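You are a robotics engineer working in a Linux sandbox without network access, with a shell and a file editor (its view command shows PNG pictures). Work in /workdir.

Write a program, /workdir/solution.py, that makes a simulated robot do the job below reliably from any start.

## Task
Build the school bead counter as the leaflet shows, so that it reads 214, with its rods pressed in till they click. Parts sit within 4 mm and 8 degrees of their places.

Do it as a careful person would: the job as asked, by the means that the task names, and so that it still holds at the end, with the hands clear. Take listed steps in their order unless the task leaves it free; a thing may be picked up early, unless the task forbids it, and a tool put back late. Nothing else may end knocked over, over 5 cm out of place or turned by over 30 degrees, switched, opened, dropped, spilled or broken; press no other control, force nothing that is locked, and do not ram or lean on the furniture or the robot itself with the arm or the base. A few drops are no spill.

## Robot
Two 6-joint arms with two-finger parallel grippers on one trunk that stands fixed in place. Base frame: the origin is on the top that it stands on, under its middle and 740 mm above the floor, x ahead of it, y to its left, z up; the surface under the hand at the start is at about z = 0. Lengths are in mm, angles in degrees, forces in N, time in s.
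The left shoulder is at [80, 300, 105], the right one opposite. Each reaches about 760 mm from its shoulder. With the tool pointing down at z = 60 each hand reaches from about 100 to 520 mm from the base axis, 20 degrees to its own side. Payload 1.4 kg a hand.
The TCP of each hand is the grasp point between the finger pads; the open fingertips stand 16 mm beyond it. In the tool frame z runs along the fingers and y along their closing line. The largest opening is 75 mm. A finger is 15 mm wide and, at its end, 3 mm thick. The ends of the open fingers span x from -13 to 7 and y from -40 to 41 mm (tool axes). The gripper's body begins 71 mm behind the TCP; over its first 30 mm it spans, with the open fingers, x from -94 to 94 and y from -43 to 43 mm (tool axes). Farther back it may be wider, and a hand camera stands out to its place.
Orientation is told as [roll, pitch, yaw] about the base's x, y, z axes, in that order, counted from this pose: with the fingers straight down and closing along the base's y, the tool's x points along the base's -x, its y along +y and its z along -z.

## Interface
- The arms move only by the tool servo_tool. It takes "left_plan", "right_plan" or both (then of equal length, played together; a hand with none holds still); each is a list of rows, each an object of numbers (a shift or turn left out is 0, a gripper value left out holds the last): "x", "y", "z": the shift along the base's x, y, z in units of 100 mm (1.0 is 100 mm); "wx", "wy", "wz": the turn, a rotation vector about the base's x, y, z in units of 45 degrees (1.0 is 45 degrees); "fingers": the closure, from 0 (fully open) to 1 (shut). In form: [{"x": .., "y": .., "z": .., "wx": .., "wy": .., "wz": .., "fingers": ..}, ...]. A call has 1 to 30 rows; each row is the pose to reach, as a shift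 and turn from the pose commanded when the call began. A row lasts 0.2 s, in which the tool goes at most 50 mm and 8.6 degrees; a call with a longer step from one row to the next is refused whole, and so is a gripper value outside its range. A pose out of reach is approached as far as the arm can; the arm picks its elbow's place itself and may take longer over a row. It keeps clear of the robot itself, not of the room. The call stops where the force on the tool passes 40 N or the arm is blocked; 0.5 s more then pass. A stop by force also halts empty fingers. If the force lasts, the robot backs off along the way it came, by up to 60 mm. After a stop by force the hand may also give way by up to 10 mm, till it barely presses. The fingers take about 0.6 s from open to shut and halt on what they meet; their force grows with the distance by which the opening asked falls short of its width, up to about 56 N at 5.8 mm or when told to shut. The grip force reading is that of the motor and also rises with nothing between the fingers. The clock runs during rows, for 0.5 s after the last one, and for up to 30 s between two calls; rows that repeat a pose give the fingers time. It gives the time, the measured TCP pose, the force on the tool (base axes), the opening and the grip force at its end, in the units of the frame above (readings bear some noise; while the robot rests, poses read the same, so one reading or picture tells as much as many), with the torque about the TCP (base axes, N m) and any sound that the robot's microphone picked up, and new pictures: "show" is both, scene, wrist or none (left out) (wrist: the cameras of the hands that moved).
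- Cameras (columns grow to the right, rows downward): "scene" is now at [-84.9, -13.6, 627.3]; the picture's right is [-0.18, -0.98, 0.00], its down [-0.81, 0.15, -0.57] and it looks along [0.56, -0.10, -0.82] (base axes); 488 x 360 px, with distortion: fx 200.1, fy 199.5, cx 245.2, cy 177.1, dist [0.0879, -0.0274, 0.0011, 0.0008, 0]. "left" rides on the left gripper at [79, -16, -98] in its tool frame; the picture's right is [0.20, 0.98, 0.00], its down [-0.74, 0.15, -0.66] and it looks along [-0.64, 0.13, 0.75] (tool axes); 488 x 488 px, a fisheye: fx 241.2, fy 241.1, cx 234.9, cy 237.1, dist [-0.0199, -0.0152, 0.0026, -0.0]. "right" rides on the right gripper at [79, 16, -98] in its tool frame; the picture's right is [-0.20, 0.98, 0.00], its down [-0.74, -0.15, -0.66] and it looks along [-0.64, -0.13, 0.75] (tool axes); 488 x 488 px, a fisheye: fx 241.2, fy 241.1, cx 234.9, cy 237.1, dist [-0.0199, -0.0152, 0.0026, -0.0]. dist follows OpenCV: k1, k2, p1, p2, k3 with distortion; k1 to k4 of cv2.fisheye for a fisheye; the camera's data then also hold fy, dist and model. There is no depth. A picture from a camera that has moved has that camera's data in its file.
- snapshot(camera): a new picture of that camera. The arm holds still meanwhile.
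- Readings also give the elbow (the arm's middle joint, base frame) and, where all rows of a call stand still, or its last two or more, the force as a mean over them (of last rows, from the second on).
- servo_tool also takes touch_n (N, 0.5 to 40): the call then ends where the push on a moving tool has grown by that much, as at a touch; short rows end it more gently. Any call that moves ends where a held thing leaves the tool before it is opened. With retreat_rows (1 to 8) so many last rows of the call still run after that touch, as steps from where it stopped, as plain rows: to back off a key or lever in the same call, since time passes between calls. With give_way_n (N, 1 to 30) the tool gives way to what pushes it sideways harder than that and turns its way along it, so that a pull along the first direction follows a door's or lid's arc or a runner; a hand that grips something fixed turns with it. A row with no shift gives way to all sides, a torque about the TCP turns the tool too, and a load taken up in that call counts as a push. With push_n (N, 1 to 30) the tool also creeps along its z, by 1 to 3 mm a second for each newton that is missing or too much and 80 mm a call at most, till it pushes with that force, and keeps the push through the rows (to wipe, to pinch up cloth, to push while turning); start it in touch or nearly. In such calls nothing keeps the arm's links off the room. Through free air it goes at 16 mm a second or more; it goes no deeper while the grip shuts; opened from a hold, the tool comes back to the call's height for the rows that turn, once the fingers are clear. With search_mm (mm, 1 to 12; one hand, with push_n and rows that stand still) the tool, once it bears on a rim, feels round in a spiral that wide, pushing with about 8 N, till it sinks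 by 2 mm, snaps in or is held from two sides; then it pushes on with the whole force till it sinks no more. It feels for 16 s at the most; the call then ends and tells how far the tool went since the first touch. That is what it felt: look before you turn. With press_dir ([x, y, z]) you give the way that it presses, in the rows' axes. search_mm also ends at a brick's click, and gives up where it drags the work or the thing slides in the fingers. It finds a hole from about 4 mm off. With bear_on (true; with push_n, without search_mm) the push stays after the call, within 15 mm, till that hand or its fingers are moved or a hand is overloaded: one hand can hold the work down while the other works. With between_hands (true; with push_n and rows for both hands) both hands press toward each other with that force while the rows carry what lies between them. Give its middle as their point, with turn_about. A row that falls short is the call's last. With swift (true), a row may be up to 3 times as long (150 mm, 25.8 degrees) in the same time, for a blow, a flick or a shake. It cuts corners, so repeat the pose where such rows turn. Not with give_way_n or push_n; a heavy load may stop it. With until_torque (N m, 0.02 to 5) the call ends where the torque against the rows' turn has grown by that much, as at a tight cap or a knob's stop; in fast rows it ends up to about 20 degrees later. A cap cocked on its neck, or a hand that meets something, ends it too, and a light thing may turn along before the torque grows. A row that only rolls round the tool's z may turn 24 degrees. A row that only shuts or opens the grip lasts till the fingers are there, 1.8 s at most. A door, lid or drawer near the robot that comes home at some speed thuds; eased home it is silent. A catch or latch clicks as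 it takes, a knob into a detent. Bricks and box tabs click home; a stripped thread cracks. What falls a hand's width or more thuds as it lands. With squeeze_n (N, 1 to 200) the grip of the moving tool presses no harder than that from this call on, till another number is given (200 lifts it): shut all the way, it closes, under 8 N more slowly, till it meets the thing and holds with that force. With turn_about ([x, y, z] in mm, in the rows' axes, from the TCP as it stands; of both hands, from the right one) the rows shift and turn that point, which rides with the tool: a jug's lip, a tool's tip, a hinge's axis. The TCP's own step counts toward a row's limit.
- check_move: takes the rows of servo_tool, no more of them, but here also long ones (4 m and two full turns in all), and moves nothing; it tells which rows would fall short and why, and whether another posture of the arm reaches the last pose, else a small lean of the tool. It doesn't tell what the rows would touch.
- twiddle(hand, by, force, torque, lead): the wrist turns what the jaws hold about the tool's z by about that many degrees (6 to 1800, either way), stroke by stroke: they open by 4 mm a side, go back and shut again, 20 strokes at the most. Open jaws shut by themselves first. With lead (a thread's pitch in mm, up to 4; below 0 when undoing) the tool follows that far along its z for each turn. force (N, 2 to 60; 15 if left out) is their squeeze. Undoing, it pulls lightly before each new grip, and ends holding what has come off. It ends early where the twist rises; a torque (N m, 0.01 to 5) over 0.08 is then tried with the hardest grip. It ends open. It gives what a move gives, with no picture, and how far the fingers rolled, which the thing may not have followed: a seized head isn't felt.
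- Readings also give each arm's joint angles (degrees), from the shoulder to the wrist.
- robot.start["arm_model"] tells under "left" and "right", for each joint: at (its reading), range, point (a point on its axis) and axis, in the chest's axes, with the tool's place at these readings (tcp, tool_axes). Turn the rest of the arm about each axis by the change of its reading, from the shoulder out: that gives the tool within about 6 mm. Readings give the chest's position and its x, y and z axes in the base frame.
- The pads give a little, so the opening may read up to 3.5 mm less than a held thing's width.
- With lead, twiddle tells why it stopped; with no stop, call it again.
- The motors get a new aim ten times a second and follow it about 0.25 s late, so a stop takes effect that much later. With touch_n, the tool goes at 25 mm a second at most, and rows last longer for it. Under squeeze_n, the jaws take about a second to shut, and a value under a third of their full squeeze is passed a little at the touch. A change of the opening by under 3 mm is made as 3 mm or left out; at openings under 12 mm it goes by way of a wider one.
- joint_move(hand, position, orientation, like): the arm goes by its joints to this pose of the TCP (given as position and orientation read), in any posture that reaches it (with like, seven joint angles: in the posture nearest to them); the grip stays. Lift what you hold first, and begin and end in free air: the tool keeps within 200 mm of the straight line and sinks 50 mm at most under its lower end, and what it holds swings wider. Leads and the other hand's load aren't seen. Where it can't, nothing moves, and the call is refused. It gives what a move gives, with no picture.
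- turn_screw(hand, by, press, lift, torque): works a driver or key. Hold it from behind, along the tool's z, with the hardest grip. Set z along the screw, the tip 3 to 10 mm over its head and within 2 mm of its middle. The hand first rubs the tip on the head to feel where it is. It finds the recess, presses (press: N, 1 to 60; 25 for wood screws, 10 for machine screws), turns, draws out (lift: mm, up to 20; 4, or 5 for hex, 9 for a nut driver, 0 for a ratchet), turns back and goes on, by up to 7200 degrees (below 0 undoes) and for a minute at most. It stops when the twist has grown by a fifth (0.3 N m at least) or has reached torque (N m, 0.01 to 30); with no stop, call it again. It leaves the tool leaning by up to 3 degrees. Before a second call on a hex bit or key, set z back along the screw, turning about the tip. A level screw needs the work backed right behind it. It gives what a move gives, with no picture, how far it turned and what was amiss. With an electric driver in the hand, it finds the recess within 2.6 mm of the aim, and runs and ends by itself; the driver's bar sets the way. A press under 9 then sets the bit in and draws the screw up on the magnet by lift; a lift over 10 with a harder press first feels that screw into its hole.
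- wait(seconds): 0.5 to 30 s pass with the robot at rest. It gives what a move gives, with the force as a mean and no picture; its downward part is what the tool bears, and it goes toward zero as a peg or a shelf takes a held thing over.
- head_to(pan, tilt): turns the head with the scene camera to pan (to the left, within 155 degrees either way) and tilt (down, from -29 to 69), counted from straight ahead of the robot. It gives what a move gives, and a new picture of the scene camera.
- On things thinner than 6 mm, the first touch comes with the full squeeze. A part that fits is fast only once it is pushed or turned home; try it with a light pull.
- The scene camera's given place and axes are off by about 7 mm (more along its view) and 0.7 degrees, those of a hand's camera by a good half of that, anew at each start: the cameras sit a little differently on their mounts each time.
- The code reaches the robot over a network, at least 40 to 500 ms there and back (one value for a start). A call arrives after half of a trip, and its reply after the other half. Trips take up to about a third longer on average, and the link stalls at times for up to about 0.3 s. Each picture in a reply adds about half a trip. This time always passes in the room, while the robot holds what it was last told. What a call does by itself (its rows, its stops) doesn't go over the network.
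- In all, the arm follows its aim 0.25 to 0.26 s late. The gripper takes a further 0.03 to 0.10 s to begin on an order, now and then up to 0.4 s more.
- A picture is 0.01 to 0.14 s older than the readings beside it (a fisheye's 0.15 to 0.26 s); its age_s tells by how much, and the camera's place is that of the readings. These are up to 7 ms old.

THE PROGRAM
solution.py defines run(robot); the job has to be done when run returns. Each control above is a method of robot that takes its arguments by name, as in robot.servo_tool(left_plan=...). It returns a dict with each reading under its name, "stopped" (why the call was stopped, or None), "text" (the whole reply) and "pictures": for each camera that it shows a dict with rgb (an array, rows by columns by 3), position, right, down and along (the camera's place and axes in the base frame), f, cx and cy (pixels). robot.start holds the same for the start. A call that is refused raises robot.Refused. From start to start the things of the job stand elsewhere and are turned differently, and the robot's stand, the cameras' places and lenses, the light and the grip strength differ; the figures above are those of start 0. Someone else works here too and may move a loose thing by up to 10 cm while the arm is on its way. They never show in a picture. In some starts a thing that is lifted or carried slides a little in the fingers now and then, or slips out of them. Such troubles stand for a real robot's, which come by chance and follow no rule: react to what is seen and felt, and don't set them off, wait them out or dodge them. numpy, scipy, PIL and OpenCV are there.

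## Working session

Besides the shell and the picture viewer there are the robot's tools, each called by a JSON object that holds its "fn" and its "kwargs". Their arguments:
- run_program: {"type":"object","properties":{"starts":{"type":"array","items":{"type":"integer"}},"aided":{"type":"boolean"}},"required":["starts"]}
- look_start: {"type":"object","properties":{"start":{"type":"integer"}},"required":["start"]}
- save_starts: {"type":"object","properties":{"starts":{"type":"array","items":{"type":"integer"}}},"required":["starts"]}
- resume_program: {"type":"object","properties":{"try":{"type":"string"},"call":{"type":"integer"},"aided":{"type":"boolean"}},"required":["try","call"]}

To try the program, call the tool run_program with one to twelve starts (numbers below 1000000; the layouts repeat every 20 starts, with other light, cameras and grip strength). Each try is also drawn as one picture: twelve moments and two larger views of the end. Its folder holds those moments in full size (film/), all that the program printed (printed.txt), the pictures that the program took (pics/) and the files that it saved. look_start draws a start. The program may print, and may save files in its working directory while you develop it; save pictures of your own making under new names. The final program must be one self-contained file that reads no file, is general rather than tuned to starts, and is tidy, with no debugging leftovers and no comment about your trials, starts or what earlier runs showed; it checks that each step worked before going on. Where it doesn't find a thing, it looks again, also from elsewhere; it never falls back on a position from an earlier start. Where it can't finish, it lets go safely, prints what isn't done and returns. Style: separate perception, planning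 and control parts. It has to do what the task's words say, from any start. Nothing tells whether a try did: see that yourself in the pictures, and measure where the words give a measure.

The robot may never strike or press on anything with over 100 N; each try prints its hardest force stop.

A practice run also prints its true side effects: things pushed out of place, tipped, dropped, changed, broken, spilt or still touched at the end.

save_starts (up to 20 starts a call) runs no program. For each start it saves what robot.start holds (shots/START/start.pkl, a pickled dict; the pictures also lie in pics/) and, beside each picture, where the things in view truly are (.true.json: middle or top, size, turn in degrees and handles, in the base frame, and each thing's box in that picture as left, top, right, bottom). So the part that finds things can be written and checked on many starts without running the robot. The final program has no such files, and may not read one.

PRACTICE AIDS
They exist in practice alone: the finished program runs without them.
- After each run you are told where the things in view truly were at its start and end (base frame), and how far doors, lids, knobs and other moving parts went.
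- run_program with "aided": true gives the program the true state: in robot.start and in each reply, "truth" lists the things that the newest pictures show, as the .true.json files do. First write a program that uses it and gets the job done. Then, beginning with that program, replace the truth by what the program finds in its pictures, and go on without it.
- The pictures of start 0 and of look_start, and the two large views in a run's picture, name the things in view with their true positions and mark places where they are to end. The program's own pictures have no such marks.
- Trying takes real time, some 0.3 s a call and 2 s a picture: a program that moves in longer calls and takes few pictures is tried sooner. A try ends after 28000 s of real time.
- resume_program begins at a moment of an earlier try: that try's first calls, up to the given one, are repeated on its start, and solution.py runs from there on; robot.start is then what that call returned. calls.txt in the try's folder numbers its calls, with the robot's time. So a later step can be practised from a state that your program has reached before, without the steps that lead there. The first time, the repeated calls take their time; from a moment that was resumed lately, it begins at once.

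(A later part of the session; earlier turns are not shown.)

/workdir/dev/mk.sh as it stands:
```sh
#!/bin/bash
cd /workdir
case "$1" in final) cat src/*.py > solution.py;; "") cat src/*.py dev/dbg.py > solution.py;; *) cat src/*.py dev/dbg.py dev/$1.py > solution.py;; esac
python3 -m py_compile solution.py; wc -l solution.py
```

```bash
cd /workdir && ls runs | tail -15 && awk -F'[][ ]' '$2>=440' runs/029_start169/trace.txt | head -120; cat runs/029_start169/printed.txt | tail -20
```

```text
028_start161
028_start162
028_start163
029_start164
029_start165
029_start166
029_start167
029_start168
029_start169
029_start170
029_start171
029_start172
029_start173
029_start176
029_start179
[441 679s] grasped 31.9 [ 2.7  0.  15.1] [-36.8  -0.  -44. ]
[442 679s] chosen Stance r [ 291. -140.  180.] L39 d4 m40 26.0 None rejected 0
[443 683s] lag 10.1 1.2 [  0.1  -0.9 -10. ] F [-0.3 -1.9 -0.4]
[445 688s] look G*83 G*83 B97/r84/r98/r96/Y73/G99/G86 bt99 | B [244.  -97.1  15. ] e[2.  5.9 0. ] | G [ 297.  -131.8  198.9] e[ 3.   4.2 -0.1] held [-0.3  0.1  0.   0.   0.2 -0. ]
[448 692s] look G*81 G*81 B98/r88/r95/r93/R99/Y76/G99/G99 bt99 | B [244.1 -96.9  15. ] e[2.1 6.1 0. ] | G [ 295.3 -136.4  183.4] e[ 3.3  4.6 -0.6] held [-0.3  0.1  0.  -0.   0.1  0. ]
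[450 695s] look G*79 G*79 B97/r83/r95/r91/R99/Y81/G99/G90 bt99 | B [244.1 -96.9  15. ] e[2.1 6.1 0. ] | G [ 297.  -135.2  172.7] e[ 3.   4.8 -0.3] held [-0.3  0.1 -0.1 -0.   0.2  0. ]
[455 704s] push 0 rest [0.4 1.1 1.1] F [ 0.6 -0.8  0.9] w 31.9
[455 704s] entered [  0.4  -1.1 -13.9]
[456 706s] push 0 rest [0.1 0.7 2. ] F [-0.1  0.3 -0.2] w 31.9
[460 711s] look B97/r84/r96/r94/Y77/G86/G99 bt98 | G [ 293.6 -132.5   75.8] e[ 1.6  4.5 -0.2] seat [-0.8 -0.5  0.3 -0.  -0.   0. ]
[460 711s] == setting the rail on
[461 711s] chosen Grip r [ 203. -304.   25.] L-0 d-76 m30 63.3 [10.0] rejected 0
[461 711s] PICK rail r [ 203. -304.   25.] L-0 d-76 m30 o 50
[464 720s] look rt99/H99 RL99 | RL [ 208.6 -328.6   13. ] e[1.6 5.4 0. ]
[466 723s] look rt92/H97 RL97 | RL [ 208.7 -328.5   13. ] e[1.7 5.5 0. ]
[468 727s] grasped 25.5 [-25.4  -0.   11.7] [  0.   -0.  -57.3]
[469 727s] chosen Stance r [223. -86. 181.] L-0 d-90 m5 10.6 None rejected 0
[472 735s] look RL*98 B99 bt99 rt98/H93 | B [243.9 -97.4  15. ] e[1.9 5.6 0. ] | RL [ 244.5 -100.7  193.3] e[4.5 4.3 0.3] held [-0.7  0.3  0.1  0.4  1.2  0.5]
[475 739s] look RL*98 B99 bt99 rt98/H98 | B [243.8 -97.5  15. ] e[1.8 5.5 0. ] | RL [243.5 -98.5 187. ] e[4.5 4.5 0. ] held [-0.7  0.3 -0.1  0.4  1.1  0.4]
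[478 742s] look RL*98 B99 bt99 rt99/H98 | B [243.8 -97.5  15. ] e[1.8 5.5 0. ] | RL [ 242.3 -101.1  174.6] e[4.3 3.9 0.6] held [-0.6  0.3 -0.3  0.5  1.2  0.4]
[485 752s] unsettled [-0.  -0.6 -0.9] 0.3 F [ 0.4 -0.2 -0.4]
[486 754s] push 0 rest [0.3 0.9 6.8] F [0.9 0.9 4. ] w 25.5
[486 754s] entered [ 0.1 -1.4 -4.9]
[487 755s] push 6.0 rest [ 0.6 -0.6  3.2] F [-0.9  0.4  6.7] w 25.5
[491 759s] look B97/RL68 bt99 rt98/H95 | RL [242.1 -99.4 165.5] e[2.1 5.6 2.5] seat [ 0.1  2.7  6.5 -0.9  2.2 -0.9]
[492 764s] lookout r [ 195. -115.  215.] L20 d-36 m5 at [242.1 -99.4 165.5]
[493 764s] look B94/RL67/r86/r90/r90/R99/R99/Y99/G99/G99 bt99 rt68/H99 | RL [ 243.5 -100.3  164.3] e[3.5 4.7 1.3] seat [-0.5  2.6  5.3 -0.7  2.8 -0.8]
[494 771s] lookout r [ 233. -149.  215.] L27 d36 m9 at [ 243.5 -100.3  164.3]
[495 771s] look B99/RL96/r90/r97/r93/R99/R99/Y98/G99/G99 | RL [244.6 -99.8 162.6] e[ 4.6  5.2 -0.4] seat [ -0.7   1.4   3.6 -11.1   3.1  -0.4]
[496 777s] lookout r [ 244. -101.  214.] L20 d-14 m10 at [244.6 -99.8 162.6]
[497 777s] look B99/RL98/r77/r93/r96/R99/R99/Y95/G99/G99 bt99 rt99/H99 | RL [ 244.6 -100.   162.7] e[ 4.6  5.  -0.3] seat [ -0.8   1.6   3.7 -12.2   3.3  -0.5]
[497 777s] PRINT setting the rail on: the rail doesn't sit on all three rods
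[501 784s] lookout r [ 160. -152.  215.] L27 d-23 m8 at [ 244.6 -100.   162.7]
[502 784s] look B99/RL96/r79/r98/r96/R99/R99/Y99/G99/G99 bt!58 bt93 rt99/H99 | RL [ 244.8 -100.4  162.8] e[ 4.8  4.6 -0.2] seat [ -0.8   1.6   3.8 -12.4   3.3  -0.4]
[503 790s] lookout r [ 198. -190.  214.] L27 d23 m7 at [ 244.8 -100.4  162.8]
[504 790s] look B99/RL95/r85/r98/r95/R99/R99/Y99/G99/G99 rt99/H99 | RL [ 244.6 -100.3  162.9] e[ 4.6  4.7 -0.1] seat [ -0.8   1.7   3.9 -12.6   3.2  -0.4]
[505 794s] lookout r [263. -66. 217.] L20 d13 m10 at [ 244.6 -100.3  162.9]
[506 794s] look B99/RL93/r83/r82/r98/R99/Y95/G99/G99 bt94 | RL [ 244.2 -101.2  162.9] e[ 4.2  3.8 -0.1] seat [ -0.8   1.8   3.9 -12.7   3.3  -0.4]
[509 803s] chosen Grip l [ 256. -113.  176.] L38 d28 m22 74.3 [10.0] rejected 0
[509 803s] PICK rail l [ 256. -113.  176.] L38 d28 m22 o 50
[512 813s] look B95/RL95/r75/Y62/G99 rt80/H99 | B [244.8 -99.   15. ] e[2.8 4.  0. ]
[515 817s] look B99/RL99/r89/Y85 rt!57/H99 rt!55/H99 rt60/H99 | B [245.  -98.9  15. ] e[3.  4.1 0. ]
[521 827s] grasped 25.1 [22.  -0.   0.4] [-33.1  -0.  -46.8]
[522 827s] chosen Stance l [ 261. -110.  182.] L35 d29 m25 24.0 None rejected 0
[525 831s] look RL*99 B99/r93/r91/R99/Y96 rt99/H99 | B [245.  -98.6  15. ] e[3.  4.4 0. ] | RL [ 245.8 -100.8  187.9] e[ 3.8  4.2 -0.1] held [ 1.4 -0.4 -0.6 -0.7  0.1  0.3]
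[527 833s] look RL*97 B99/r88/Y90 rt85/H99 | B [245.1 -98.5  15. ] e[3.1 4.5 0. ] | RL [246.6 -99.3 188.7] e[ 4.6  3.7 -0.3] held [ 1.4 -0.4 -0.8 -0.9  0.1  0.4]
[529 836s] look RL*96 B99/r85/R99/Y99 rt80/H99 | B [245.  -98.3  15. ] e[3.  4.7 0. ] | RL [246.7 -99.2 173.8] e[3.7 3.8 0.8] held [ 1.5 -0.4 -0.8 -1.   0.1  0.5]
[532 842s] push 0 rest [-0.5 -0.   2.4] F [ 0.  -0.2  1.3] w 25.1
[532 842s] entered [ 0.3  0.5 -9.7]
[533 844s] push 6.0 rest [-0.8  1.2 -1. ] F [ 0.3 -0.2  3.7] w 25.1
[537 849s] look B97/RL89/Y92 rt96/H99 | RL [245.8 -98.7 160.7] e[2.8 3.3 1.7] seat [-0.9 -0.2  1.7  0.  -1.3  0.7]
[537 849s] PRINT The bead counter is built and reads 214.
[537 849s] == clearing the hands
[497] setting the rail on: the rail doesn't sit on all three rods
[537] The bead counter is built and reads 214.
calls 541 pics 89 cpu 151
```

```bash
cd /workdir && grep -n "ENTERED\|_rail_sits\|doesn't sit" src/*.py
```

```text
src/20_parts.py:80:    slide_gain. It is pushed PROBE deep toward its seat, and is in once it gets deeper than ENTERED.
src/20_parts.py:246:    OPENINGS, PROBE, ENTERED = (34,), 13.0, 4.5
src/20_parts.py:290:    OPENINGS, PROBE, ENTERED = (50, 44), 15.0, 7.5
src/20_parts.py:323:    OPENINGS, PROBE, ENTERED = (50, 40, 34), 12.0, 4.5
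src/50_control.py:409:            if -seat.gap(part) > part.ENTERED:
src/60_task.py:88:    def _rail_sits(self):
src/60_task.py:101:        if not self._rail_sits():
src/60_task.py:107:        if not self._rail_sits():
src/60_task.py:108:            raise Setback("the rail doesn't sit on all three rods")
```

```bash
cd /workdir && for d in runs/02[3-9]_start*; do [ -f $d/trace.txt ] && awk -v d=$(basename $d) '/== setting the rail on/{f=1} f&&/ entered /{printf "%s %s | ", d, $0} f&&/PRINT/{printf " PRINT:%s", substr($0,index($0,"PRINT")+6,40)} END{print ""}' $d/trace.txt; done | sed 's/\[[0-9]* [0-9]*s\]//g' | cut -c1-230 | head -100
```

```text
023_start100  entered [-1.5 -1.4 -8. ] |  PRINT:The bead counter is built and reads 214.

025_start111  entered [ 1.   0.8 -9.8] |  PRINT:The bead counter is built and reads 214.
025_start112  entered [ 0.5 -0.4 -7. ] |  PRINT:The bead counter is built and reads 214.
025_start113  entered [ 0.5 -0.2 -8.2] |  PRINT:The bead counter is built and reads 214.
025_start114  entered [  1.1  -1.  -10.7] |  PRINT:The bead counter is built and reads 214.
025_start115  entered [-0.4  0.7 -8.7] |  PRINT:The bead counter is built and reads 214.
025_start116  entered [ 0.1 -1.2 -7.8] |  PRINT:The bead counter is built and reads 214.
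025_start117  entered [-1.  -0.6 -7.8] |  PRINT:The bead counter is built and reads 214.
025_start118  entered [ 0.3 -0.8 -7.3] |  PRINT:The bead counter is built and reads 214.
025_start119  entered [-0.   0.1 -8.5] |  PRINT:The bead counter is built and reads 214.
025_start120  entered [ 1.2 -1.1 -6.1] |  PRINT:The bead counter is built and reads 214.
025_start123  entered [ 0.1 -0.6 -7.8] |  PRINT:The bead counter is built and reads 214.
025_start126  entered [  0.1  -1.1 -10.1] |  PRINT:The bead counter is built and reads 214.
026_start129  entered [ 0.  -0.8 -9.9] |  PRINT:The bead counter is built and reads 214.
026_start130  entered [ 1.1 -0.6 -7.1] |  PRINT:The bead counter is built and reads 214.
026_start131  entered [ 0.2  0.2 -8.6] |  PRINT:The bead counter is built and reads 214.
026_start133  entered [ 0.3 -0.2 -7.9] |  PRINT:The bead counter is built and reads 214.
026_start134  entered [ 0.3  0.7 -7.9] |  PRINT:The bead counter is built and reads 214.

026_start139  entered [-0.9  0.5 -9.1] |  PRINT:The bead counter is built and reads 214.
026_start140  entered [-0.6 -0.8 -8. ] |  PRINT:The bead counter is built and reads 214.
026_start141  entered [ 0.7 -0.4 -9.9] |  PRINT:The bead counter is built and reads 214.
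 PRINT:setting the rail on: the right arm was s026_start142  entered [ 0.5 -1.5 -9.4] |  PRINT:The bead counter is built and reads 214.
026_start143  entered [-0.5 -0.7 -8.5] |  PRINT:The bead counter is built and reads 214.
026_start146  entered [ 0.   0.4 -9.4] |  PRINT:The bead counter is built and reads 214.
027_start132  entered [ 0.4  0.3 -8.2] |  PRINT:The bead counter is built and reads 214.
027_start135  entered [ 0.3  0.  -7.9] |  PRINT:The bead counter is built and reads 214.
027_start136  entered [-0.9 -0.8 -6.5] |  PRINT:The bead counter is built and reads 214.
027_start137  entered [ 0.3 -0.  -9.7] |  PRINT:The bead counter is built and reads 214.
 PRINT:setting the rail on: the rail doesn't go PRINT:setting the rail on: the rail or its sea027_start138  entered [-1.3 -0.6 -6.8] |  PRINT:The bead counter is built and reads 214.
027_start144  entered [-0.  -0.3 -6.8] |  PRINT:The bead counter is built and reads 214.
027_start145  entered [-0.2 -0.  -8.6] |  PRINT:The bead counter is built and reads 214.
027_start147  entered [ 0.5 -0.1 -7. ] |  PRINT:The bead counter is built and reads 214.
027_start148  entered [ 0.3 -1.1 -8.7] |  PRINT:The bead counter is built and reads 214.
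027_start149  entered [ 0.4 -1.8 -8. ] |  PRINT:The bead counter is built and reads 214.
027_start156  entered [-0.2 -0.9 -8.5] |  PRINT:The bead counter is built and reads 214.
027_start159  entered [  1.    0.7 -10.5] |  PRINT:The bead counter is built and reads 214.
028_start150  entered [ 0.4  0.3 -6.8] |  PRINT:The bead counter is built and reads 214.
028_start151  entered [-0.5 -0.6 -8.9] |  PRINT:The bead counter is built and reads 214.
028_start152  entered [-0.8  0.7 -8.9] |  PRINT:The bead counter is built and reads 214.
028_start153  entered [ 0.7 -0.6 -9.4] |  PRINT:The bead counter is built and reads 214.
028_start154  entered [-0.5  0.6 -8.4] |  PRINT:The bead counter is built and reads 214.
028_start155  entered [ 0.3 -0.1 -9.6] |  PRINT:The bead counter is built and reads 214.
028_start157  entered [  0.9  -0.9 -10.6] |  PRINT:The bead counter is built and reads 214.
028_start158  entered [ 0.6 -0.5 -5.2] |  PRINT:The bead counter is built and reads 214.
028_start160  entered [-0.1 -0.2 -7.4] |  PRINT:The bead counter is built and reads 214.
 PRINT:setting the rail on: the right arm was s028_start161  entered [  1.6   0.1 -10.9] |  PRINT:The bead counter is built and reads 214.
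028_start162  entered [ 0.6 -0.3 -9.5] |  PRINT:The bead counter is built and reads 214.
028_start163  entered [-1.1 -0.1 -8.9] |  PRINT:The bead counter is built and reads 214.
 PRINT:setting the rail on: the rail lies other029_start164  entered [-1.2 -0.4 -9. ] |  PRINT:The bead counter is built and reads 214.
029_start165  entered [-0.2  0.5 -9.1] |  PRINT:The bead counter is built and reads 214.
029_start166  entered [-0.1 -0.  -8.9] |  PRINT:The bead counter is built and reads 214.
029_start167  entered [ 0.3  0.3 -7.2] |  PRINT:The bead counter is built and reads 214.
029_start168  entered [ 0.8 -0.7 -7.2] |  PRINT:The bead counter is built and reads 214.
029_start169  entered [ 0.1 -1.4 -4.9] |  PRINT:setting the rail on: the rail doesn't si029_start169  entered [ 0.3  0.5 -9.7] |  PRINT:The bead counter is built and reads 214.
029_start170  entered [-0.3 -0.4 -7.5] |  PRINT:The bead counter is built and reads 214.
029_start171  entered [ 0.3  0.3 -8.4] |  PRINT:The bead counter is built and reads 214.
029_start172  entered [ 0.3  1.2 -8.6] |  PRINT:The bead counter is built and reads 214.
029_start173  entered [-0.4  0.4 -6.4] |  PRINT:The bead counter is built and reads 214.
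029_start176  entered [-0.2 -0.7 -9. ] |  PRINT:The bead counter is built and reads 214.
029_start179  entered [ 0.3  0.2 -9.4] |  PRINT:The bead counter is built and reads 214.
```

```bash
cd /workdir && sed -n 385,440p src/50_control.py; sed -n 80,115p src/60_task.py
```

```text
            if self._still_holds(hand, self.scene.base, stance, planned):
                return stance
        raise Setback(f"there is no way to bring the {parts[0].name} to its place")

    # ---- Mating

    def _line_up(self, hand, stance, planned):
        """Comes down in steps till a picture shows the part just over its seat."""
        for gap in (18.0, 5.0, 5.0, 5.0):
            hand.settle(stance.pose(gap), 2.0 if gap > 5 else 1.5, stance.end())
            if not self._still_holds(hand, stance.seat.body.root(), stance, planned):
                raise Setback(f"the {stance.part.name} or its seat has shifted")
            if gap_between(hand.arm.pose(), stance.pose(5.0))[0] < 3.5:
                break

    def mate(self, hand, stance):
        """Starts the held part into its seat, and feels that it goes in."""
        part, seat, planned = stance.part, stance.seat, stance.pose()
        for nudge in self.NUDGES:
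            self._line_up(hand, stance, planned)
            nudge = rotation(EZ * bearing(-stance.pose()[:3, 0])) @ [*nudge, 0.0]
            hand.settle(shifted(stance.pose(3.0), nudge), 0.6, stance.end())
            hand.push(shifted(stance.pose(-part.PROBE), nudge), 4.0)
            self.check_load(hand)
            if -seat.gap(part) > part.ENTERED:
                self.scene.entered(part, seat)
                self.mated = seat
                return
            self.scene.missed(part, seat)
            hand.push(shifted(stance.pose(8.0), nudge), 6.0)
        raise Setback(f"the {part.name} doesn't go in")

    def regrip(self, rod, seat):
        """Grips a rod that stands loose in its seat; returns the stance that the hand then has."""
        hand = self.take([rod], seat)
        self.mated = seat
        return Stance(hand.arm, seat, flat_frame(np.zeros(3), rod.heading() - bearing(seat.pose()[:3, 0])), 0.0)

    def press(self, hand, stance):
        """Pushes the held rod home, harder each time till it clicks; easing off in between lets it straighten."""
        for force in (17.0, 25.0, 33.0):
            with contextlib.suppress(Setback):
                hand.push(stance.pose(-stance.depth), 6.0, force)
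            if not self.heard("snap"):
                hand.relax()
            if self.heard("snap"):
                return
            stance = worker.bring(stack[level:] or self.scene.loose_beads(COLUMNS[column][0]), seat)
            worker.mate(worker.busy, stance)
            worker.busy.push(stance.pose(-worker.planner.free_depth(stance, 70.0)), 10.0)
            worker.let_go(worker.busy, seat)
        self._check_seated(base.stacks[hole][-1], hole)
        if seat.gap(base.stacks[hole][-1]) > -seat.depth:
            raise Setback("the bead has stuck at the top of its rod")

    def _rail_sits(self):
        """Whether both ends of the rail are down on the rods; in doubt it is looked at from other sides."""
        rail, base = self.scene.rail, self.base
        for _ in range(3 * (rail.parent is base)):
            ends = apply(rail.local_pose(), [base.PITCH * EX, -base.PITCH * EX])
            if ends[:, 2].max() < base.place_for(rail)[2] + 3.5:
                return True
            self.worker.inspect(rail, rail.position())
        return False

    def fit_rail(self):
        worker, rail, seat = self.worker, self.scene.rail, RailSeat(self.base)
        worker.need(self.base)
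        if not self._rail_sits():
            stance = worker.bring([rail], seat)
            worker.mate(worker.busy, stance)
            worker.busy.push(stance.pose(-seat.depth), 4.0, 6.0)
            worker.let_go(worker.busy, seat)
        self._check_seated(rail, seat.hole)
        if not self._rail_sits():
            raise Setback("the rail doesn't sit on all three rods")

    def steps(self):
        """Yields each step's name and action, in the leaflet's order; an action that is run again does what is left."""
        yield "finding the parts", self.survey
        yield "reading the labels", self.read_labels
        for hole in sorted(range(3), key=lambda hole: -apply(self.base.pose(), self.base.mouth(hole))[1]):
            yield "pressing in a rod", functools.partial(self.fit_rod, hole)
```

```bash
cd /workdir && sed -i '323s/12.0, 4.5/12.0, 5.0/' src/20_parts.py && sed -n 323p src/20_parts.py && dev/mk.sh final && wc -l solution.py && python3 -m py_compile solution.py && awk 'length>120' solution.py | wc -l && grep -n "truth\|open(\|import \|print(" solution.py && sed -n 1,420p solution.py
```

```text
    OPENINGS, PROBE, ENTERED = (50, 40, 34), 12.0, 5.0
2620 solution.py
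2620 solution.py
0
10:import contextlib
11:import functools
12:import itertools
14:import cv2
15:import numpy as np
16:from scipy import ndimage
2597:                print(f"{name}: {setback}")
2615:            print(f"Not done: {name}, and the steps after it.")
2618:        print("The bead counter is built and reads 214.")
2620:        print("Not done: clearing the hands.")
"""Builds the school bead counter so that it reads 214.

The program has four parts:
  models      the arms' kinematics and errors, and the shapes of the parts;
  perception  finds the parts and fits their outlines, which also calibrates arms and cameras;
  planning    chooses grips and ways that are within reach and clear of other things;
  control     moves the hands and runs the leaflet's steps, checking each one.
Lengths are in mm, angles in degrees, forces in N; poses are 4 x 4 matrices.
"""
import contextlib
import functools
import itertools

import cv2
import numpy as np
from scipy import ndimage

# ======================================================================================
# Geometry
# ======================================================================================

EX, EY, EZ = np.eye(3)
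TOOL_DOWN = np.diag([-1.0, 1.0, -1.0])
WIDEST = 75.0


def unit(v):
    return v / (np.linalg.norm(v, axis=-1, keepdims=True) + 1e-12)


def wrap(angle):
    return (angle + 180.0) % 360.0 - 180.0


def rotation(turn):
    """The rotation matrix of a rotation vector in degrees."""
    return cv2.Rodrigues(np.radians(np.asarray(turn, float)))[0]


def turn_of(matrix):
    """The rotation vector, in degrees, of a rotation matrix."""
    skew = np.array([matrix[2, 1] - matrix[1, 2], matrix[0, 2] - matrix[2, 0], matrix[1, 0] - matrix[0, 1]])
    return unit(skew) * np.degrees(np.arctan2(np.linalg.norm(skew), np.trace(matrix[:3, :3]) - 1))


def frame(position=(0, 0, 0), axes=np.eye(3)):
    pose = np.eye(4)
    pose[:3, :3], pose[:3, 3] = axes, position
    return pose


def flat_frame(position, heading=0.0):
    return frame(position, rotation(EZ * heading))


def inverse(pose):
    return frame(-pose[:3, :3].T @ pose[:3, 3], pose[:3, :3].T)


def apply(pose, points):
    return np.asarray(points, float) @ pose[:3, :3].T + pose[:3, 3]


def shifted(pose, shift):
    return frame(pose[:3, 3] + shift, pose[:3, :3])


def between(a, b, share):
    """The pose a share of the straight way from pose a to pose b."""
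    turn = turn_of(b[:3, :3] @ a[:3, :3].T)
    return frame(a[:3, 3] + share * (b[:3, 3] - a[:3, 3]), rotation(share * turn) @ a[:3, :3])


def gap_between(a, b):
    """The distance and the angle from pose a to pose b."""
    return np.linalg.norm(b[:3, 3] - a[:3, 3]), np.linalg.norm(turn_of(b[:3, :3] @ a[:3, :3].T))


def bearing(v):
    return np.degrees(np.arctan2(v[1], v[0]))


def direction(heading):
    return rotation(EZ * heading) @ EX


def attitude(heading, lean):
    """Tool axes with a level closing line and the fingers leaning from straight down toward heading."""
    return rotation(EZ * heading) @ rotation(-EY * lean) @ TOOL_DOWN


def ring(radius, z, count):
    angles = np.linspace(0, 2 * np.pi, count, endpoint=False)
    return np.c_[radius * np.cos(angles), radius * np.sin(angles), np.full(count, float(z))]


def motions(twists, point):
    """How a point moves with each of the twists: 3 x n."""
    return twists[:3] + np.cross(twists[3:].T, point).T


def shift_twists(axes):
    """The twists (6 x n, about the base frame's origin) of 1 mm along each of the axes (n x 3)."""
    return np.vstack([axes.T, np.zeros_like(axes.T)])


def turn_twists(axes, points):
    """The twists of one degree about each of the axes through the points."""
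    return np.radians(np.vstack([np.cross(points, axes).T, axes.T]))


# ======================================================================================
# Models: what is believed about arms, cameras and parts
# ======================================================================================

class Belief:
    """One Gaussian over all errors of arms and cameras and all poses of parts."""

    def __init__(self):
        self.mean = np.zeros(0)
        self.cov = np.zeros((0, 0))

    def add(self, sigma):
        block = np.arange(len(sigma)) + len(self.mean)
        self.mean = np.pad(self.mean, (0, len(sigma)))
        self.cov = np.pad(self.cov, (0, len(sigma)))
        self.loosen(block, sigma)
        return block

    def fade(self, block, keep, sigma):
        """Keeps only a share of what is known about a block and makes up the rest with sigma."""
        self.mean[block] *= keep
        self.cov[block, :] *= keep
        self.cov[:, block] *= keep
        self.loosen(block, np.sqrt(1 - keep ** 2) * np.asarray(sigma))

    def loosen(self, block, sigma, ways=None):
        """Adds doubt of sigma along each entry of a block, or else along each column of ways."""
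        modes = (np.eye(len(block)) if ways is None else ways) * sigma
        self.cov[np.ix_(block, block)] += modes @ modes.T

    def freeze(self, block):
        """Takes the present values of a block as exact."""
        self.correct(self.save(), np.eye(len(self.mean))[block], np.zeros(len(block)), np.full(len(block), 1e6))

    def save(self):
        return self.mean.copy(), self.cov.copy()

    def restore(self, saved):
        self.mean, self.cov = saved[0].copy(), saved[1].copy()

    def correct(self, prior, jacobian, miss, weight):
        """One iteration of a Kalman update of the saved prior; miss is measured less predicted."""
        mean, cov = prior
        used = np.flatnonzero(np.abs(jacobian).sum(0))
        jacobian = jacobian[:, used]
        information = jacobian.T @ (jacobian * weight[:, None])
        pull = jacobian.T @ (weight * (miss + jacobian @ (self.mean - mean)[used]))
        gain = cov[:, used] @ np.linalg.inv(np.eye(len(used)) + information @ cov[np.ix_(used, used)])
        self.mean = mean + gain @ pull
        cov = cov - gain @ information @ cov[used, :]
        self.cov = (cov + cov.T) / 2


class Kinematics:
    """Closed-form kinematics of one arm: a turning foot, three pitch joints, a side joint and a roll."""
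    SHOULDER = np.array([20.0, 0.0, 105.0])
    UPPER_ARM = np.array([0.0, 0.0, 264.0])
    FOREARM = np.array([-60.0, 0.0, 245.0])
    WRIST = np.array([0.0, 0.0, 74.0])
    HAND = np.array([-44.0, 0.0, -165.5])
    LOW = np.array([-145.0, -88.0, 28.0, -88.0, -88.0, -118.0])
    HIGH = np.array([145.0, 118.0, 175.0, 88.0, 88.0, 118.0])

    def __init__(self, foot):
        self.foot = np.array([foot[0], foot[1], 0.0])

    def chain(self, joints):
        """The tool's pose, and a point on and the direction of each joint's axis."""
        yaw = rotation(EZ * joints[0])
        upper, fore, wrist = (yaw @ rotation(EY * pitch) for pitch in np.cumsum(joints[1:4]))
        shoulder = self.foot + yaw @ self.SHOULDER
        elbow = shoulder + upper @ self.UPPER_ARM
        knuckle = elbow + fore @ self.FOREARM
        centre = knuckle + wrist @ self.WRIST
        side = wrist @ TOOL_DOWN @ rotation(EX * joints[4])
        roll = side @ rotation(EZ * joints[5])
        points = np.array([self.foot, shoulder, elbow, knuckle, centre, centre])
        axes = np.array([EZ, yaw[:, 1], yaw[:, 1], yaw[:, 1], side[:, 0], side[:, 2]])
        return frame(centre + roll @ self.HAND, roll @ TOOL_DOWN), points, axes

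    def joints(self, pose):
        """Joint angles for a pose; beyond the arm's reach the elbow comes out straight."""
        roll = pose[:3, :3] @ TOOL_DOWN
        centre = pose[:3, 3] - roll @ self.HAND - self.foot
        yaw = bearing(centre)
        local = rotation(-EZ * yaw) @ roll
        pitch = np.degrees(np.arctan2(local[0, 2], local[2, 2]))
        span = rotation(-EZ * yaw) @ centre + rotation(EY * pitch) @ self.WRIST - self.SHOULDER
        upper, fore, reach = (np.linalg.norm(v) for v in (self.UPPER_ARM, self.FOREARM, span))
        bend = np.arccos(np.clip((reach ** 2 - upper ** 2 - fore ** 2) / (2 * upper * fore), -1, 1))
        lead = np.arctan2(fore * np.sin(bend), upper + fore * np.cos(bend))
        shoulder = np.degrees(np.arctan2(span[0], span[2]) - lead)
        elbow = np.degrees(bend - np.arctan2(self.FOREARM[0], self.FOREARM[2]))
        return np.array([yaw, shoulder, elbow, wrap(pitch + 180 - shoulder - elbow),
                         np.degrees(np.arcsin(np.clip(-local[1, 2], -1, 1))), bearing(local[1, 1::-1])])

    def margin(self, joints):
        """Degrees left to the nearest joint limit."""
        return min((joints - self.LOW).min(), (self.HIGH - joints).min())


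class Arm:
    """Where a hand truly is, given its readings: joint offsets, sag, play and a constant shift."""
    OFFSET_SIGMA = np.array([0.8, 1.2, 1.2, 3.0, 3.0, 2.5])
    SLACK_SIGMA = np.array([0.07, 0.07, 0.1, 0.15, 0.15, 0.15])
    SAG = np.array([0.1, 0.1, 0.3])
    SAG_SIGMA = np.array([0.08, 0.12, 0.3])
    LINK_WEIGHTS = np.array([14.0, 10.0, 13.0])
    PLAY = 0.13

    def __init__(self, belief, side, foot, reading):
        self.belief, self.side = belief, side
        self.kinematics = Kinematics(foot)
        self.foot = self.kinematics.foot
        self.offset = belief.add(self.OFFSET_SIGMA)
        self.slack = belief.add(self.SLACK_SIGMA)
        self.sag = belief.add(self.SAG_SIGMA)
        self.play = belief.add([0.08])
        self.shift = belief.add([12.0, 12.0, 8.0])
        self.reading = reading
        self.opening = WIDEST
        self.load = None
        self.swing = 0.0
        self._joints = self.kinematics.joints(reading)

    def moved_to(self, reading):
        """Takes a new reading; what was known of the passing errors fades with the way gone."""
        joints = self.kinematics.joints(reading)
        travel = joints - self._joints
        self.swing = np.clip(self.swing + travel[0] / self.PLAY, -1, 1)
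        self.belief.fade(self.slack, np.exp(-np.abs(travel).max() / 25), self.SLACK_SIGMA)
        self.reading, self._joints = reading, joints

    def _loads(self, joints):
        """Gravity's torque (N m) on the three pitch joints."""
        tool, points, axes = self.kinematics.chain(joints)
        out = np.cross(axes[1], EZ)
        reach = np.append(points[1:4] @ out, tool[:3, 3] @ out) / 1000
        middles = (reach[:-1] + reach[1:]) / 2
        return np.array([self.LINK_WEIGHTS[i:] @ (middles[i:] - reach[i]) for i in range(3)])

    def _joint_errors(self, joints):
        mean = self.belief.mean
        errors = mean[self.offset] + mean[self.slack]
        errors[0] -= (self.PLAY + mean[self.play][0]) * self.swing
        errors[1:4] += (self.SAG + mean[self.sag]) * self._loads(joints)
        return errors

    def pose(self):
        joints = self._joints + self._joint_errors(self._joints)
        return shifted(self.kinematics.chain(joints)[0], self.belief.mean[self.shift])

    def twists(self):
        """How the true pose changes with each entry of the belief."""
        _, points, axes = self.kinematics.chain(self._joints + self._joint_errors(self._joints))
        turns = turn_twists(axes, points + self.belief.mean[self.shift])
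        twists = np.zeros((6, len(self.belief.mean)))
        twists[:, self.offset] = twists[:, self.slack] = turns
        twists[:, self.sag] = turns[:, 1:4] * self._loads(self._joints)
        twists[:, self.play] = -turns[:, :1] * self.swing
        twists[:, self.shift] = shift_twists(np.eye(3))
        return twists

    def joints_for(self, pose):
        """The joint readings at which the hand truly has this pose."""
        joints = self.kinematics.joints(shifted(pose, -self.belief.mean[self.shift]))
        return joints - self._joint_errors(joints)

    def reading_for(self, pose):
        return self.kinematics.chain(self.joints_for(pose))[0]

    def margin(self, pose):
        """Degrees left to the nearest joint limit at this true pose."""
        joints = self.kinematics.joints(shifted(pose, -self.belief.mean[self.shift]))
        return self.kinematics.margin(joints - self.belief.mean[self.offset])


class Body:
    """A rigid thing whose pose, in its parent's frame or else the base frame, is part of the belief."""

    def __init__(self, belief, pose=np.eye(4), sigma=np.zeros(6), parent=None):
        self.belief = belief
        self.block = belief.add(np.zeros(6))
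        self.origin, self.parent, self.pivot = pose, parent, np.zeros(3)
        self.loosen(sigma)

    def place(self, pose, sigma, parent=None, pivot=(0, 0, 0)):
        """Starts anew from this pose in the parent's frame."""
        self.origin, self.parent, self.pivot = pose, parent, np.asarray(pivot, float)
        self.belief.fade(self.block, 0.0, np.zeros(6))
        self.loosen(sigma)

    def loosen(self, sigma):
        """Adds doubt: three shifts along the body's axes, and three turns about them through its pivot."""
        axes = self.local_pose()[:3, :3].T
        turns = np.vstack([np.radians(np.cross(self.pivot @ axes, axes)).T, axes.T])
        self.belief.loosen(self.block, np.asarray(sigma, float), np.hstack([shift_twists(axes), turns]))

    def local_pose(self):
        change = self.belief.mean[self.block]
        return frame(self.origin[:3, 3] + change[:3], rotation(change[3:]) @ self.origin[:3, :3])

    def pose(self):
        return self.local_pose() if self.parent is None else self.parent.pose() @ self.local_pose()

    def position(self):
        return self.pose()[:3, 3]

    def twists(self):
        if self.parent is None:
            axes, twists = np.eye(3), np.zeros((6, len(self.belief.mean)))
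        else:
            axes, twists = self.parent.pose()[:3, :3].T, self.parent.twists()
        twists[:, self.block] = np.hstack([shift_twists(axes), turn_twists(axes, self.position())])
        return twists


SIDES = ((EX, EY), (-EX, EY), (EY, EX), (-EY, EX))


def straight_edge(start, end, outward, spacing, trim=2.0):
    """Outline samples along a straight edge: rows of point, tangent and outward direction."""
    start, end = np.asarray(start, float), np.asarray(end, float)
    along = unit(end - start)
    count = max(2, int(np.linalg.norm(end - start) / spacing))
    points = np.linspace(start + trim * along, end - trim * along, count)
    return np.stack(np.broadcast_arrays(points, along, np.asarray(outward, float)), axis=1)


def round_edge(centre, radius, count):
    """Outline samples round a level circle."""
    outward = ring(1, 0, count)
    return np.stack([centre + radius * outward, np.cross(EZ, outward), outward], axis=1)


def silhouette(cloud, eye, angles, first=EZ):
    """Outline samples of a convex cloud of points, at these angles from the direction first."""
    sight = unit(cloud.mean(0) - eye)
    across = unit(np.cross(sight, first + 1e-6))
    angles = np.radians(angles)
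    outward = np.outer(np.cos(angles), np.cross(across, sight)) + np.outer(np.sin(angles), across)
    rays = (cloud - eye) / ((cloud - eye) @ sight)[:, None]
    return np.stack([cloud[np.argmax(rays @ outward.T, axis=0)], np.cross(sight, outward), outward], axis=1)


def side_angle(half, out, eye):
    """The angle (rad) under which the height of a box's side shows from eye; below 0 where it faces away."""
    sight = eye - half * (out + EZ)
    return 2 * half[2] * (sight @ out) / (sight @ sight)


def top_edges(half, eye, spacing):
    """Outline samples of a box's top, without the edges whose side is seen as a mere sliver."""
    return [straight_edge(half * (out + EZ - along), half * (out + EZ + along), out, spacing)
            for out, along in SIDES if not -0.003 < side_angle(half, out, eye) < 0.014]


class Solid:
    """A box or cylinder at a fixed pose, for tests of clearance and of sight."""

    def __init__(self, pose, half, is_round=False):
        self.pose, self.half, self.is_round = pose, np.asarray(half, float), is_round
        self._inverse = inverse(pose)

    def distance(self, points):
        local = np.abs(apply(self._inverse, points))
        if self.is_round:
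            beyond = np.stack([np.hypot(local[..., 0], local[..., 1]), local[..., 2]], -1) - self.half[1:]
        else:
            beyond = local - self.half
        return np.linalg.norm(np.maximum(beyond, 0), axis=-1) + np.minimum(beyond.max(-1), 0)

    def hides(self, eye, points, margin):
        """Which points lie behind or in this solid, widened sideways by margin, as seen from eye."""
        eye, points = apply(self._inverse, eye), apply(self._inverse, points)
        half, rays = self.half + margin * np.array([1, 1, 0.3]), points - eye + 1e-9
        near, far = (-half - eye) / rays, (half - eye) / rays
        enter, leave = np.minimum(near, far).max(-1), np.maximum(near, far).min(-1)
        if self.is_round:
            square = np.sum(rays[..., :2] ** 2, -1)
            nearest = -(rays[..., :2] @ eye[:2]) / square
            chord = np.sqrt(np.maximum(nearest ** 2 + (half[0] ** 2 - eye[:2] @ eye[:2]) / square, 0))
            enter, leave = np.maximum(enter, nearest - chord), np.minimum(leave, nearest + chord)
        return (enter < leave) & (enter < 1) & (leave > 0)


class Part(Body):
    """A body with a shape: a box or an upright cylinder about its own origin.

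    known tells that it has had a place, lost that this place is in doubt, and fell that it may rest
    in any of its POSTURES: a roll about its length, a slope along it, and a handicap.
    swell is how far outside the shape its edges show in pictures, and stray_merit what an edge
    counts that doesn't bound its colour. Fingers come at it along its spine, with one of its
    OPENINGS. It has slid in them if its features, or else its whole outline, then fit better by
    slide_gain. It is pushed PROBE deep toward its seat, and is in once it gets deeper than ENTERED.
    """
    name = "part"
    half = np.zeros(3)
    spine = np.zeros(3)
    is_round = False
    in_gripper = False
    features = ()
    colour = None
    stray_merit = 0.0
    least_support = 0.5
    least_merit = 0.25
    slide_gain = 0.1
    edge_sigma = 0.6
    SWELL_SIGMA = [0.3]
```

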